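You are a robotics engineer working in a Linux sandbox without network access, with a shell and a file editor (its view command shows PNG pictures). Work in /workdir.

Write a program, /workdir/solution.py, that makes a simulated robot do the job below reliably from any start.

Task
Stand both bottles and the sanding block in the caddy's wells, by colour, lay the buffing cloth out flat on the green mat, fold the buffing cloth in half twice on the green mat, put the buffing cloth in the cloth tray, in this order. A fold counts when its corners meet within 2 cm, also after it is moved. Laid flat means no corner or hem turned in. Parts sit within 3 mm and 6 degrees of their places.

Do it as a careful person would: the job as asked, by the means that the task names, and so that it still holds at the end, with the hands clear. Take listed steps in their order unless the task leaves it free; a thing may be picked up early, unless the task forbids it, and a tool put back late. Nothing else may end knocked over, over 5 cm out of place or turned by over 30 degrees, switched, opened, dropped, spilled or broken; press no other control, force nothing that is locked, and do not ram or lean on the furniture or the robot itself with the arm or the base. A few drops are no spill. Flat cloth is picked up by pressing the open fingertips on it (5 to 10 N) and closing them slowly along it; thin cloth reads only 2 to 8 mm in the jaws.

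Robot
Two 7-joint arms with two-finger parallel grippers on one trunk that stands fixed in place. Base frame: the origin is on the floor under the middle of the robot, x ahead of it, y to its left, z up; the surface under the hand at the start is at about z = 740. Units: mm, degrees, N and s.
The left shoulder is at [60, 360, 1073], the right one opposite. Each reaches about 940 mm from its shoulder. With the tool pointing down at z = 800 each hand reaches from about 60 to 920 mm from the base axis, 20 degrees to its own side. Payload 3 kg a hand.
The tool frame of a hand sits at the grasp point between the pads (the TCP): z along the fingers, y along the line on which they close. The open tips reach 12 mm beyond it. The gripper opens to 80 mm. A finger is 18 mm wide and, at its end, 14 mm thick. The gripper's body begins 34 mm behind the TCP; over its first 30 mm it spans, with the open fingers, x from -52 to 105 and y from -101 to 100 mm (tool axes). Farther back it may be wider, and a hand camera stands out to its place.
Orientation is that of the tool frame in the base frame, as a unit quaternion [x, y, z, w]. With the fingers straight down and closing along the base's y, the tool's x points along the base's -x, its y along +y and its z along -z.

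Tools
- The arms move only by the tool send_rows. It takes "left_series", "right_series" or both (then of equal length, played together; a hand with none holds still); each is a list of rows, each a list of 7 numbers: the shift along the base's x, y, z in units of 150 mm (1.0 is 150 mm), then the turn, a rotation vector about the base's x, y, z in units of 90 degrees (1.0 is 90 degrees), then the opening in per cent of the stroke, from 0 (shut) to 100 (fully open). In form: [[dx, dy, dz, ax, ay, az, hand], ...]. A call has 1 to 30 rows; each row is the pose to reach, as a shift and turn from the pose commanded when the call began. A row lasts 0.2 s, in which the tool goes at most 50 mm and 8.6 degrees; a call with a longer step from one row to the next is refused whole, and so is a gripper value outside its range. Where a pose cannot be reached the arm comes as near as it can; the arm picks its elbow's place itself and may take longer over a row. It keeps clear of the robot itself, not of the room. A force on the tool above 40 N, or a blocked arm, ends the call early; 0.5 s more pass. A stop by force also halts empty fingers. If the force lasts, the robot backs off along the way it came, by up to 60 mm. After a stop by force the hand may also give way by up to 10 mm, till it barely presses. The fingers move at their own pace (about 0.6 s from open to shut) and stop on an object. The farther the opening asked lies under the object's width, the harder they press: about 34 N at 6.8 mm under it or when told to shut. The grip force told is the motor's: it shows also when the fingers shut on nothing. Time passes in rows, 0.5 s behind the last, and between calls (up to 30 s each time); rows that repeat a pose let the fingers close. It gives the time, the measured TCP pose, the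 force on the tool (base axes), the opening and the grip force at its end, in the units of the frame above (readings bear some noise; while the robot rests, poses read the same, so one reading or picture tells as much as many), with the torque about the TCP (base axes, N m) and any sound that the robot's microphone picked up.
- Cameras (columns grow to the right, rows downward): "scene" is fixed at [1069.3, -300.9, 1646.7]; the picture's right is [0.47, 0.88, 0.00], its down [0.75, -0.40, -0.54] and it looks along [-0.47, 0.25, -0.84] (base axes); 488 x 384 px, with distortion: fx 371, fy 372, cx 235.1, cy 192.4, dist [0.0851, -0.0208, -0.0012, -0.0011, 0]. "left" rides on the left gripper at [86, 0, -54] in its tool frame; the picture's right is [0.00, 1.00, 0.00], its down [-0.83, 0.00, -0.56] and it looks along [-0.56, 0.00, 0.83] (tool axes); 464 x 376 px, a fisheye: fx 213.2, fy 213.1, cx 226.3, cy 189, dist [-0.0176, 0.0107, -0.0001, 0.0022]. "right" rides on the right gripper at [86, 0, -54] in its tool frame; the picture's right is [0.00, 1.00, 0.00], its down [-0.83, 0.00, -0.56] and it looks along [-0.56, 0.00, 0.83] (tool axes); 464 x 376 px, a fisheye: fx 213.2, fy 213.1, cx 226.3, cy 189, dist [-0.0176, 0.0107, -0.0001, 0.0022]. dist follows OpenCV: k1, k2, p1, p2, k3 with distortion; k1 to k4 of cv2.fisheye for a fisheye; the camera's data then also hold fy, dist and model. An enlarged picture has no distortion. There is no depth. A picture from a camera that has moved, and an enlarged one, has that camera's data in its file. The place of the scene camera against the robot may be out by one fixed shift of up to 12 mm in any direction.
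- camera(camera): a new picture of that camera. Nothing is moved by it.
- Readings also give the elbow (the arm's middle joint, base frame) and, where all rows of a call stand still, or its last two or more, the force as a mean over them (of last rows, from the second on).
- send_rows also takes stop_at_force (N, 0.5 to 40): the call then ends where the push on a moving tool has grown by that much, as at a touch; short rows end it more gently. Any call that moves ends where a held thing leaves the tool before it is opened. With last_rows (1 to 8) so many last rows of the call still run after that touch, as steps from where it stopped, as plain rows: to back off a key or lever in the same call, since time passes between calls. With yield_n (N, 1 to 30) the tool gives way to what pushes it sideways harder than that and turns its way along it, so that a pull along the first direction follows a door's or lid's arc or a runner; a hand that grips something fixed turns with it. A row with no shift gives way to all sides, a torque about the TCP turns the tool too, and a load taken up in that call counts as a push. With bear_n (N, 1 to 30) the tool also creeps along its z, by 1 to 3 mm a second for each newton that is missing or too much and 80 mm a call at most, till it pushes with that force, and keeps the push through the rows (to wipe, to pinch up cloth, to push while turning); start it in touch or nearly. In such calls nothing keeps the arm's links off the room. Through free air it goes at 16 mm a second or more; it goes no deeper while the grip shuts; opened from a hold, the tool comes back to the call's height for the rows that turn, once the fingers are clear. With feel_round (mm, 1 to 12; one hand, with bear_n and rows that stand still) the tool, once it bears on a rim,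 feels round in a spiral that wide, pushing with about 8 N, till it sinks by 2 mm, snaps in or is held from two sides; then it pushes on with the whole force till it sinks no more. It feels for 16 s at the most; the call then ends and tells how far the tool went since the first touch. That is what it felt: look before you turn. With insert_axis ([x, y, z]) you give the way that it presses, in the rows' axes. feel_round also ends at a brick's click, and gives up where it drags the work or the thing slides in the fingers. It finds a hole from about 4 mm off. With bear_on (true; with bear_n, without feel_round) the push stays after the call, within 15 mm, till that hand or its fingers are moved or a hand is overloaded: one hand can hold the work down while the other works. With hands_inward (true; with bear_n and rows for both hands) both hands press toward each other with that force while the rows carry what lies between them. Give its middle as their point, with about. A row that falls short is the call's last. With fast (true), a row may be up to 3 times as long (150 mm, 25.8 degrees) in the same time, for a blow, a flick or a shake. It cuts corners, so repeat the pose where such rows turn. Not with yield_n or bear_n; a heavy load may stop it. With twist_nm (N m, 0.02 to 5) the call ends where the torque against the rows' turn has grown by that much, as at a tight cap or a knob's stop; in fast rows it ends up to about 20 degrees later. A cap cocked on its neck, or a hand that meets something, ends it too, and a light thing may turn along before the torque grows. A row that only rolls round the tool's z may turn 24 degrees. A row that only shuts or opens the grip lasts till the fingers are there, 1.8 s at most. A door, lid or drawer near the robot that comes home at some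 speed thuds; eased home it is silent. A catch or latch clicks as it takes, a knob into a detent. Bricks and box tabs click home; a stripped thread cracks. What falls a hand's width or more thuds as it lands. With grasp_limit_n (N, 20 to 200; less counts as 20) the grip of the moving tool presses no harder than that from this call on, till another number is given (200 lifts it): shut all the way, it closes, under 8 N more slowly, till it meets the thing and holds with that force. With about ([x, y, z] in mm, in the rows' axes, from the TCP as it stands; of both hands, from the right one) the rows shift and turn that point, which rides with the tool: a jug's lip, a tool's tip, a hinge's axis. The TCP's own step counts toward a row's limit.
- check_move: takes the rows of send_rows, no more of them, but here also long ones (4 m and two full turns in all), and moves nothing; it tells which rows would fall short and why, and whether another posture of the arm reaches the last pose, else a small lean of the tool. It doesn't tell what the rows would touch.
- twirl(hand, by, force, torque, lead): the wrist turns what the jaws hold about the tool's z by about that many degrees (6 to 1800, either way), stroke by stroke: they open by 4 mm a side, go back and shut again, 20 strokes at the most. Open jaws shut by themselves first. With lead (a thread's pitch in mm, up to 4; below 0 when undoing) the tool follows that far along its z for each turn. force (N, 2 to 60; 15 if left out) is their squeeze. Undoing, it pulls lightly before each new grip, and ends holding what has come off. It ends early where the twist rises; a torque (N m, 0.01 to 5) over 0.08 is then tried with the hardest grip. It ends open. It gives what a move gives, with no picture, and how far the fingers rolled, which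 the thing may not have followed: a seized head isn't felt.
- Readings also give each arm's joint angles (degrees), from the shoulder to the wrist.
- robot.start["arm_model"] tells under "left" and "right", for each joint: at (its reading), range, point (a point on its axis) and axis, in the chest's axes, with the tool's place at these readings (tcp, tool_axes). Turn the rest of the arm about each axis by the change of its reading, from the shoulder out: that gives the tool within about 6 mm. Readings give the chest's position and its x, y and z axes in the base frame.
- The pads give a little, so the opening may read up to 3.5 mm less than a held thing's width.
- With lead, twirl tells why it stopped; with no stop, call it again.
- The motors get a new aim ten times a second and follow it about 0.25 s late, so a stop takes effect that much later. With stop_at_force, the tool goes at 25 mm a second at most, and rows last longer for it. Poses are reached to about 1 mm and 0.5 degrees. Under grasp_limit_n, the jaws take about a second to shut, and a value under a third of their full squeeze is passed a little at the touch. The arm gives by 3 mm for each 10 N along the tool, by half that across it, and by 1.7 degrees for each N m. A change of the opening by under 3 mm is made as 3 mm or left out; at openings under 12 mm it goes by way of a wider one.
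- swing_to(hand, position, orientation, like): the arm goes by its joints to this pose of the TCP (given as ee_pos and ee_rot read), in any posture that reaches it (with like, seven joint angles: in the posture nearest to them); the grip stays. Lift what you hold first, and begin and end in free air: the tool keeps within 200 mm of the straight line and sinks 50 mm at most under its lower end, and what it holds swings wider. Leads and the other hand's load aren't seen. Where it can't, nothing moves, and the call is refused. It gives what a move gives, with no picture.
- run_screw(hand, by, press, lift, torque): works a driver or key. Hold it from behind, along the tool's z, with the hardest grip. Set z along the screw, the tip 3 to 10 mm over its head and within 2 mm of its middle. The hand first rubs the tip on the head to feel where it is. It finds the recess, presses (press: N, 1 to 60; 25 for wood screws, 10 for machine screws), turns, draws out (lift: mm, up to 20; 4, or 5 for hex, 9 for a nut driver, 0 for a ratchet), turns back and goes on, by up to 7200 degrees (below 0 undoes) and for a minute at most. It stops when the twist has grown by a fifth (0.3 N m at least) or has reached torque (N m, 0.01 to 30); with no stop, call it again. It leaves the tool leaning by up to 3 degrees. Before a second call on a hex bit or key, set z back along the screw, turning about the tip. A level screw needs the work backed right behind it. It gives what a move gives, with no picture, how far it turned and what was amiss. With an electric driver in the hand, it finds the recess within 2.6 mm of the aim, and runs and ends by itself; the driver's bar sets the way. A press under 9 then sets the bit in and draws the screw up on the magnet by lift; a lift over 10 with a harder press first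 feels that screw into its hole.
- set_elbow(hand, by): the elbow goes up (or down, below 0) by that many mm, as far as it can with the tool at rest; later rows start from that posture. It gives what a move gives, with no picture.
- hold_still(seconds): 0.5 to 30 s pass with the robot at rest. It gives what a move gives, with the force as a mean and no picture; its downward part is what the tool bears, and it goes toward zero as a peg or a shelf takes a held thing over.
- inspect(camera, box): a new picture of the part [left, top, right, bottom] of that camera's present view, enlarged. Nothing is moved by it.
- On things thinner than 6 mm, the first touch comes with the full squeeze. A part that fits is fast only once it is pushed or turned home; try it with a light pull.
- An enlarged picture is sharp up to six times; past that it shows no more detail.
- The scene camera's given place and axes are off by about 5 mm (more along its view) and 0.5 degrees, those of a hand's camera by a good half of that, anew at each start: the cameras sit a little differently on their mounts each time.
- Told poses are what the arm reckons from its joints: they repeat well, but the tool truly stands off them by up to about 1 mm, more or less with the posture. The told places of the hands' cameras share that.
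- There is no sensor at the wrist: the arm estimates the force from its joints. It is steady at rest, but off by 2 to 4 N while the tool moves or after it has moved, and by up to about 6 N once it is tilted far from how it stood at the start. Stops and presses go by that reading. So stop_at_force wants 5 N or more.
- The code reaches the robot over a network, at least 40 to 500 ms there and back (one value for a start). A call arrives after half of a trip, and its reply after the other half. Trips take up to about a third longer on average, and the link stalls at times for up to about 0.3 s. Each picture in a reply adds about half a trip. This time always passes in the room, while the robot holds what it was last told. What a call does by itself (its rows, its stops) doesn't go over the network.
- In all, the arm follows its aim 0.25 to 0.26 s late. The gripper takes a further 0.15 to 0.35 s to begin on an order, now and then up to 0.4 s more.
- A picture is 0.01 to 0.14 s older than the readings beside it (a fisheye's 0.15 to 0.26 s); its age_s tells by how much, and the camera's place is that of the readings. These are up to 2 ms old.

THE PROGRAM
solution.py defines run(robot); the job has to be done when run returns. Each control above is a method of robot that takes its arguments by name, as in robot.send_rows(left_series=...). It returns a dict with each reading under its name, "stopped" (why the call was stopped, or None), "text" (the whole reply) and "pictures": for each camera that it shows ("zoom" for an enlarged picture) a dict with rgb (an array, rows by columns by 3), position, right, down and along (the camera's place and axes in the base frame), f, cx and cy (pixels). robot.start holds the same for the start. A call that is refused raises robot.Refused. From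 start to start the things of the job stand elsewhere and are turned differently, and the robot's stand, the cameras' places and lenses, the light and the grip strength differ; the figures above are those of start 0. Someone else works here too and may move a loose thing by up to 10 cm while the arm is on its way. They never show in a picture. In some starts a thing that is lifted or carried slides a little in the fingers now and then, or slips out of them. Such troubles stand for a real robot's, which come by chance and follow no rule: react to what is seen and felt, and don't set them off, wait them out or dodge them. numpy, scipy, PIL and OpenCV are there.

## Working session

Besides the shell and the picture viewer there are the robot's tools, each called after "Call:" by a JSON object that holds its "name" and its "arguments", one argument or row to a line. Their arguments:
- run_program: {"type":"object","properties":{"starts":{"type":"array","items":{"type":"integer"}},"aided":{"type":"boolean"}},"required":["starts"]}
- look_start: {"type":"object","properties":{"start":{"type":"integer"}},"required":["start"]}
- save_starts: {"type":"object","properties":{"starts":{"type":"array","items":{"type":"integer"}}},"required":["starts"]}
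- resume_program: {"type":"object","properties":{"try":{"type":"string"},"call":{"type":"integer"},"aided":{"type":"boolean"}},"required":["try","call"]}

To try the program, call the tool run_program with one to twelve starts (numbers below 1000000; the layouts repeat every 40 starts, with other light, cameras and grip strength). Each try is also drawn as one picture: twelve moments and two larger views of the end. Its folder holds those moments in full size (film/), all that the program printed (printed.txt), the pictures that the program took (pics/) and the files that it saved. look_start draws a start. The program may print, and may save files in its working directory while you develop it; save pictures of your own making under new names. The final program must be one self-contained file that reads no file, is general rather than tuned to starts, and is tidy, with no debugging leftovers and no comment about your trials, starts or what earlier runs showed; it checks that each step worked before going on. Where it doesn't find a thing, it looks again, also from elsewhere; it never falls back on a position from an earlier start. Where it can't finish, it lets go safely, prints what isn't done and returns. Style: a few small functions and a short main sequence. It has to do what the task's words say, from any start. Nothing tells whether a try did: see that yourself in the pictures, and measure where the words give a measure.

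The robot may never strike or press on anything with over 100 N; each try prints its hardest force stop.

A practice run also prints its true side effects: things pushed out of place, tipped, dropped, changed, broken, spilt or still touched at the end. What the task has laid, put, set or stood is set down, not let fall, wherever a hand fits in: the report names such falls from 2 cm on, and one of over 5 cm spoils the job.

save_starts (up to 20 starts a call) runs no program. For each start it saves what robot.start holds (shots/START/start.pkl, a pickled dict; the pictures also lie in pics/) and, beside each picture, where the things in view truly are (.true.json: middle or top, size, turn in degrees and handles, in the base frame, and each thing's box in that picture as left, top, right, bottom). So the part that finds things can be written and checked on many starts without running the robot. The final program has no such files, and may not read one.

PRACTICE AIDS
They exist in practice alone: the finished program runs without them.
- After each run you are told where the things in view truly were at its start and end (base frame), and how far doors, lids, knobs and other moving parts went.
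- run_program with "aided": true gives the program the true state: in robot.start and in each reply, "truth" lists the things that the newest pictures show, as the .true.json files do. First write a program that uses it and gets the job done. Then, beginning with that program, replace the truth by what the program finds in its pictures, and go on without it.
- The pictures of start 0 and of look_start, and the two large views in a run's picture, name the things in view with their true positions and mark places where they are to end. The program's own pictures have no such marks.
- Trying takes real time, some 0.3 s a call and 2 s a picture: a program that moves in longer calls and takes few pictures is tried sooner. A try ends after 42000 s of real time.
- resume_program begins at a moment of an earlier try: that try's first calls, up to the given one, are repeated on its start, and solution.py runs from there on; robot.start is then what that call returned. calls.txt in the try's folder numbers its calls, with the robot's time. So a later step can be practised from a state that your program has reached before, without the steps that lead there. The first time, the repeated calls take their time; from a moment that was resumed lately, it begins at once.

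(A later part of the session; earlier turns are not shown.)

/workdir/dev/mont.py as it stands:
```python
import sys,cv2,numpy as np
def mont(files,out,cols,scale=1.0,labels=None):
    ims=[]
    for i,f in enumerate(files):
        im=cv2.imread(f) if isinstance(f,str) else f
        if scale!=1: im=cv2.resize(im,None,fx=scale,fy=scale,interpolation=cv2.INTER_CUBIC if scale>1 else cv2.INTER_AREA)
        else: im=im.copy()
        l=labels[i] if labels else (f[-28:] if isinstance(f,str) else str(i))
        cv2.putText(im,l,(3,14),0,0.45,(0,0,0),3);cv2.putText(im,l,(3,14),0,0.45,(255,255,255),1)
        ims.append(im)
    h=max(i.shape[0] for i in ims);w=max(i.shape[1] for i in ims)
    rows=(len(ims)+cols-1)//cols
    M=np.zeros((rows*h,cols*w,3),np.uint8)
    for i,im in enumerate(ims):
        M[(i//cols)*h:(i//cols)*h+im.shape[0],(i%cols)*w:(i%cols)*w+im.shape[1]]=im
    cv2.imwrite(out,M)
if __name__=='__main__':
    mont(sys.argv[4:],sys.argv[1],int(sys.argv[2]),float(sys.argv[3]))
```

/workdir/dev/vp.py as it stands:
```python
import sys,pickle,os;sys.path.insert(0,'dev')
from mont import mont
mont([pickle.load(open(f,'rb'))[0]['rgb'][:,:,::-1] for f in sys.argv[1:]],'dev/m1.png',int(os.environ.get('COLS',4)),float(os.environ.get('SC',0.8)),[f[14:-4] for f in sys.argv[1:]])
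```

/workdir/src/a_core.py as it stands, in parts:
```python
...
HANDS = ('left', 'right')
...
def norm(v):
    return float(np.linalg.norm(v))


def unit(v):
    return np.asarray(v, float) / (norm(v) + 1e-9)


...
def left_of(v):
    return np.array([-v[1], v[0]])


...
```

```bash
cd /workdir && grep -e MISS -e elbow -e felt -e order -e refused -e '^  call' -e 'passed' runs/013_start*/log.txt | cut -c14-220
```

```text
t10/log.txt:elbow right [8.1, -10.8, 4.7, 114.5, 0.9, 76.4, -0.9] -> [50.0, -13.1, -33.2, 114.4, -7.4, 76.8, 5.8] 2.1 None
t10/log.txt:elbow right [105.6, 23.3, -102.9, 104.9, 22.9, 81.2, -16.8] -> [29.9, -2.9, -14.5, 105.8, -1.0, 77.1, 0.5] 3.4 None
t10/log.txt:order [('sealant bottle', 0), ('sanding block', 18), ('polish bottle', 5)]
t10/log.txt:elbow right [31.7, -3.0, -16.5, 105.7, -0.4, 77.2, 0.3] -> [49.5, -3.5, -33.8, 105.7, -1.5, 77.2, 1.1] 1.5 None
t10/log.txt:order [('sanding block', 18), ('polish bottle', 5)]
t10/log.txt:order [('polish bottle', 5)]
t10/log.txt:  call 52 the right tool went since the first touch: [-4.0, -5.1, 0.1]
t10/log.txt:felt [-3.9 -5.1 -0.1]
t10/log.txt:MISS
t10/log.txt:MISS
t10/log.txt:MISS
t10/log.txt:MISS
t10/log.txt:MISS
t10/log.txt:MISS
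t10/log.txt:MISS
t11/log.txt:elbow right [-13.1, 6.4, 30.9, 95.4, -3.1, 79.1, 2.5] -> [51.4, 7.3, -37.9, 95.0, 4.9, 79.5, -3.0] 2.9 None
t11/log.txt:order [('sanding block', 66), ('polish bottle', 23), ('sealant bottle', 10)]
t11/log.txt:  call 25 the right tool went since the first touch: [1.9, 5.4, -0.1]
t11/log.txt:felt [ 2.7  5.5 20.9]
t11/log.txt:MISS
t11/log.txt:order [('sanding block', 66), ('polish bottle', 18), ('sealant bottle', 10)]
t11/log.txt:  call 41 the right tool went since the first touch: [1.2, -6.3, 0.3]
t11/log.txt:felt [ 2.1 -6.5 20.9]
t11/log.txt:MISS
t11/log.txt:order [('sanding block', 67), ('polish bottle', 18), ('sealant bottle', 10)]
t11/log.txt:MISS
t11/log.txt:order [('sanding block', 2), ('polish bottle', 19), ('sealant bottle', 10)]
t11/log.txt:order [('polish bottle', 20), ('sealant bottle', 10)]
t11/log.txt:  call 85 the right tool went since the first touch: [5.6, 1.4, 0.6]
t11/log.txt:felt [ 7.1  1.4 41.3]
t11/log.txt:MISS
t11/log.txt:order [('polish bottle', 16), ('sealant bottle', 10)]
t11/log.txt:order [('sealant bottle', 10)]
t18/log.txt:elbow right [4.9, 2.9, 1.2, 98.7, -0.1, 78.7, 0.2] -> [41.6, 3.5, -36.6, 98.7, 2.1, 78.7, -1.3] 2.1 None
t18/log.txt:elbow right [60.6, 17.2, -60.7, 89.8, 15.2, 82.0, -9.9] -> [43.0, 12.0, -38.7, 89.9, 7.5, 81.0, -5.0] 1.6 None
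t18/log.txt:order [('sanding block', 10), ('polish bottle', 23), ('sealant bottle', 11)]
t18/log.txt:order [('polish bottle', 23), ('sealant bottle', 11)]
t18/log.txt:elbow right [70.3, 27.8, -78.0, 88.8, 27.1, 85.6, -16.7] -> [46.7, 12.6, -43.0, 89.8, 8.5, 81.1, -5.2] 1.9 None
t18/log.txt:order [('sealant bottle', 11)]
t2/log.txt:elbow right [6.2, -5.1, 3.5, 108.4, 0.5, 76.5, -0.2] -> [46.1, -6.2, -34.4, 108.4, -3.5, 76.6, 2.9] 2.2 None
t2/log.txt:elbow right [87.4, 12.6, -81.9, 99.0, 12.5, 79.7, -8.7] -> [56.6, 3.9, -45.8, 98.9, 2.8, 79.0, -1.9] 2.1 None
t2/log.txt:order [('sealant bottle', 3), ('sanding block', 13), ('polish bottle', 5)]
t2/log.txt:elbow right [21.8, 2.2, -9.6, 99.5, 0.4, 78.3, -0.2] -> [42.4, 2.6, -30.8, 99.5, 1.4, 78.3, -1.0] 1.9 None
t2/log.txt:order [('sanding block', 13), ('polish bottle', 5)]
t2/log.txt:elbow right [29.9, 2.4, -17.9, 99.5, 0.9, 78.2, -0.6] -> [47.9, 2.9, -36.5, 99.5, 1.9, 78.2, -1.3] 1.6 None
t2/log.txt:order [('polish bottle', 5)]
t54/log.txt:elbow right [-17.1, 3.8, 37.1, 98.5, -2.4, 78.6, 1.6] -> [54.9, 3.8, -37.4, 98.5, 2.4, 78.5, -1.8] 3.1 None
t54/log.txt:order [('polish bottle', 9), ('sealant bottle', 9), ('sanding block', 15)]
t54/log.txt:  call 25 the right tool went since the first touch: [4.5, 3.1, 0.5]
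t54/log.txt:felt [ 5.2  3.6 42. ]
t54/log.txt:MISS
t54/log.txt:order [('polish bottle', 9), ('sealant bottle', 9), ('sanding block', 15)]
t54/log.txt:order [('sealant bottle', 9), ('sanding block', 15)]
t54/log.txt:order [('sanding block', 15)]
t54/log.txt:  call 62 heard: thud
t54/log.txt:MISS
t54/log.txt:elbow right [85.6, -13.1, -66.4, 107.5, -12.1, 78.2, 2.7] -> [57.7, -6.5, -42.4, 107.8, -4.3, 77.1, -3.3] 1.7 None
t54/log.txt:order [('sanding block', 15)]
t54/log.txt:MISS
t54/log.txt:order [('sanding block', 60)]
t54/log.txt:MISS
t54/log.txt:order [('sanding block', 40)]
t54/log.txt:MISS
t54/log.txt:order [('sanding block', 64)]
t54/log.txt:MISS
t54/log.txt:order [('sanding block', 30)]
t54/log.txt:MISS
```

```bash
cd /workdir && rm -f dev/m1.png; cat > dev/t4.py <<'EOF'
import pickle,sys
for f in ('a_core',): exec(open(f'src/{f}.py').read())
for f in sys.argv[1:]:
    cam,T,read,mount=pickle.load(open(f,'rb')); h=min(HANDS,key=lambda h:-norm(mount[h])); p=np.array(read[h+'_ee_pos'])
    t=min((T[n] for n in ('polish bottle','sealant bottle','sanding block')),key=lambda t:norm(t['centre']-p))
    R=Rot.from_quat(read[h+'_ee_rot']); x=unit(R.apply([1,0,0])[:2]); d=t['centre']-p
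    print(f[14:],t['name'],'along x',round(d[:2]@x,1),'side',round(d[:2]@left_of(x),1),'z',round(d[2],1),'tilt',t['tilt'],'open',read[h+'_opening'],read[h+'_gripper_force'])
EOF
python3 dev/t4.py runs/013_start{10,11,54}/p*over*; grep -A12 -e "^order \[('sanding block', 15" -m1 runs/013_start54/log.txt | cut -c1-170; grep -A12 -e "^order \[('polish" -m1 runs/013_start10/log.txt | cut -c1-170; COLS=6 SC=0.6 python3 dev/vp.py runs/013_start{10,11,54}/p*over*
```

```text
10/p02_hover.pkl sealant bottle along x 0.6 side 0.6 z -75.1 tilt 0 open 55.6 0.1
10/p03_over.pkl sealant bottle along x 0.3 side -0.3 z -19.0 tilt 0 open 32.1 30.6
10/p06_hover.pkl sanding block along x 0.8 side 0.3 z -50.8 tilt 0 open 51.0 0.2
10/p07_over.pkl sanding block along x 1.0 side -0.3 z -14.6 tilt 0 open 30.0 31.3
10/p10_hover.pkl polish bottle along x 1.0 side 2.6 z -78.9 tilt 0 open 65.6 0.0
10/p11_over.pkl polish bottle along x -0.6 side -0.0 z -22.3 tilt 0 open 41.3 31.1
11/p02_hover.pkl sanding block along x -0.7 side 1.9 z -50.5 tilt 0 open 73.1 0.1
11/p03_over.pkl sanding block along x -17.3 side 26.2 z -58.7 tilt 0 open 32.2 0.1
11/p04_over.pkl sanding block along x 1.3 side 0.0 z -45.2 tilt 0 open 0.3 0.0
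11/p07_hover.pkl sanding block along x -1.4 side 1.8 z -51.6 tilt 0 open 73.1 0.1
11/p08_over.pkl sanding block along x -18.9 side 32.8 z -58.3 tilt 0 open 32.2 0.0
11/p09_over.pkl sanding block along x 13.6 side -17.2 z -44.5 tilt 0 open 0.6 0.0
11/p12_hover.pkl sanding block along x 0.2 side 1.4 z -51.2 tilt 0 open 50.5 0.0
11/p13_over.pkl sanding block along x 42.7 side 38.2 z -57.5 tilt 90 open 18.0 0.1
11/p14_over.pkl polish bottle along x 92.1 side 83.4 z -18.3 tilt 0 open 0.0 7.9
11/p17_hover.pkl sanding block along x 1.8 side -0.7 z -48.5 tilt 90 open 51.9 0.1
11/p18_over.pkl sanding block along x 2.1 side 0.3 z -12.9 tilt 89 open 29.9 27.0
11/p21_hover.pkl polish bottle along x -1.3 side 1.9 z -77.4 tilt 0 open 65.8 0.0
11/p22_over.pkl polish bottle along x -12.4 side 22.6 z -66.8 tilt 0 open 31.9 0.0
11/p23_over.pkl polish bottle along x 5.6 side -4.2 z -63.5 tilt 1 open 0.0 0.1
11/p26_hover.pkl polish bottle along x -1.4 side 3.5 z -78.3 tilt 0 open 65.0 0.0
11/p27_over.pkl polish bottle along x -0.5 side 0.8 z -23.1 tilt 1 open 41.5 25.6
11/p30_hover.pkl sealant bottle along x -1.1 side 1.0 z -74.8 tilt 0 open 55.7 0.0
11/p31_over.pkl sealant bottle along x 0.1 side -0.5 z -17.9 tilt 0 open 32.5 24.9
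54/p02_hover.pkl polish bottle along x -0.9 side -0.8 z -77.5 tilt 0 open 65.0 0.0
54/p03_over.pkl polish bottle along x -3.4 side 29.9 z -66.7 tilt 0 open 15.1 0.1
54/p04_over.pkl polish bottle along x -2.0 side -2.1 z -64.3 tilt 0 open 0.6 0.1
54/p07_hover.pkl polish bottle along x 0.5 side 0.8 z -78.5 tilt 0 open 65.0 0.1
54/p08_over.pkl polish bottle along x -0.3 side 0.5 z -22.5 tilt 1 open 41.2 24.7
54/p11_hover.pkl sealant bottle along x -1.3 side -1.5 z -74.0 tilt 0 open 56.0 0.0
54/p12_over.pkl sealant bottle along x 0.6 side -0.1 z -19.0 tilt 1 open 31.6 23.9
54/p15_hover.pkl sanding block along x -0.4 side -1.0 z -50.6 tilt 0 open 51.6 0.0
54/p16_over.pkl sanding block along x 22.9 side 51.3 z -115.0 tilt 90 open 18.0 0.1
54/p17_over.pkl sanding block along x -0.3 side 45.3 z -53.3 tilt 90 open 0.0 33.5
54/p20_hover.pkl sanding block along x 2.3 side 9.4 z -58.4 tilt 90 open 51.3 0.0
54/p22_hover.pkl sanding block along x 4.0 side -4.3 z -58.3 tilt 90 open 51.9 0.1
54/p24_hover.pkl sanding block along x 1.4 side 5.3 z -58.8 tilt 90 open 51.9 0.2
54/p26_hover.pkl sanding block along x 5.4 side -2.5 z -58.0 tilt 90 open 53.1 0.0
54/p28_hover.pkl sanding block along x -4.4 side 3.4 z -59.2 tilt 90 open 51.9 0.1
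order [('sanding block', 15)]
hover sanding block [-0.8 -0.6  0.  -0.3] 0.99 [ 718. -303.  778.   72.  -11.  -34.   52.]
p15_hover t 128.1 call 59 [[45.3, 61.4, -44.4, 82.5, 8.4, 66.7, -63.6]]
grip 29.9 27.1 [ 717.2 -303.8  778.3]
  STOP call 62 stopped in row 7 (right hand): the held thing left the tool; the commanded pose is now the measured one
  call 62 heard: thud
carried 92.0 18.0 [  33.  -182.7   54. ]
p16_over t 134.4 call 63 [[50.2, 53.7, -46.4, 88.7, 3.3, 64.5, -69.3]]
carried 44.0 0.0 [-0.1  0.1  0.3]
p17_over t 137.1 call 65 [[44.1, 61.2, -42.7, 82.1, 6.7, 66.4, -62.7]]
seat [-0.   0.5 -2.3] [0.6, -1.5, 1.6]
p18_seated t 142.7 call 69 [[47.0, 54.0, -46.8, 83.7, 5.1, 71.8, -65.1]]
seated [0.0, 0.0, 0.0]
order [('polish bottle', 5)]
hover polish bottle [  1.9  -2.    0.  -54.1] 0.87 [ 722. -357.  813.   42.   -9.   -8.   66.]
p10_hover t 95.1 call 46 [[28.8, 43.6, -32.6, 91.2, 16.1, 60.7, -49.6]]
grip 41.3 30.8 [ 722.8 -359.   812.6]
carried 116.0 41.3 [0.9 0.4 0.3]
p11_over t 104.5 call 50 [[35.3, 54.4, -29.6, 72.5, 22.3, 70.9, -22.2]]
  STOP call 51 stopped in row 5 (right hand): the force on the tool changed by as much as was asked; the commanded pose now l
seat [-0.  -0.2 16.1] [-0.1, 0.8, -0.1]
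  call 52 the right tool went since the first touch: [-4.0, -5.1, 0.1]
felt [-3.9 -5.1 -0.1]
p12_seated t 128.1 call 55 [[34.3, 49.1, -27.5, 75.4, 17.8, 71.8, -24.4]]
seated [0.54, 0.5, 0.39]
MISS
```

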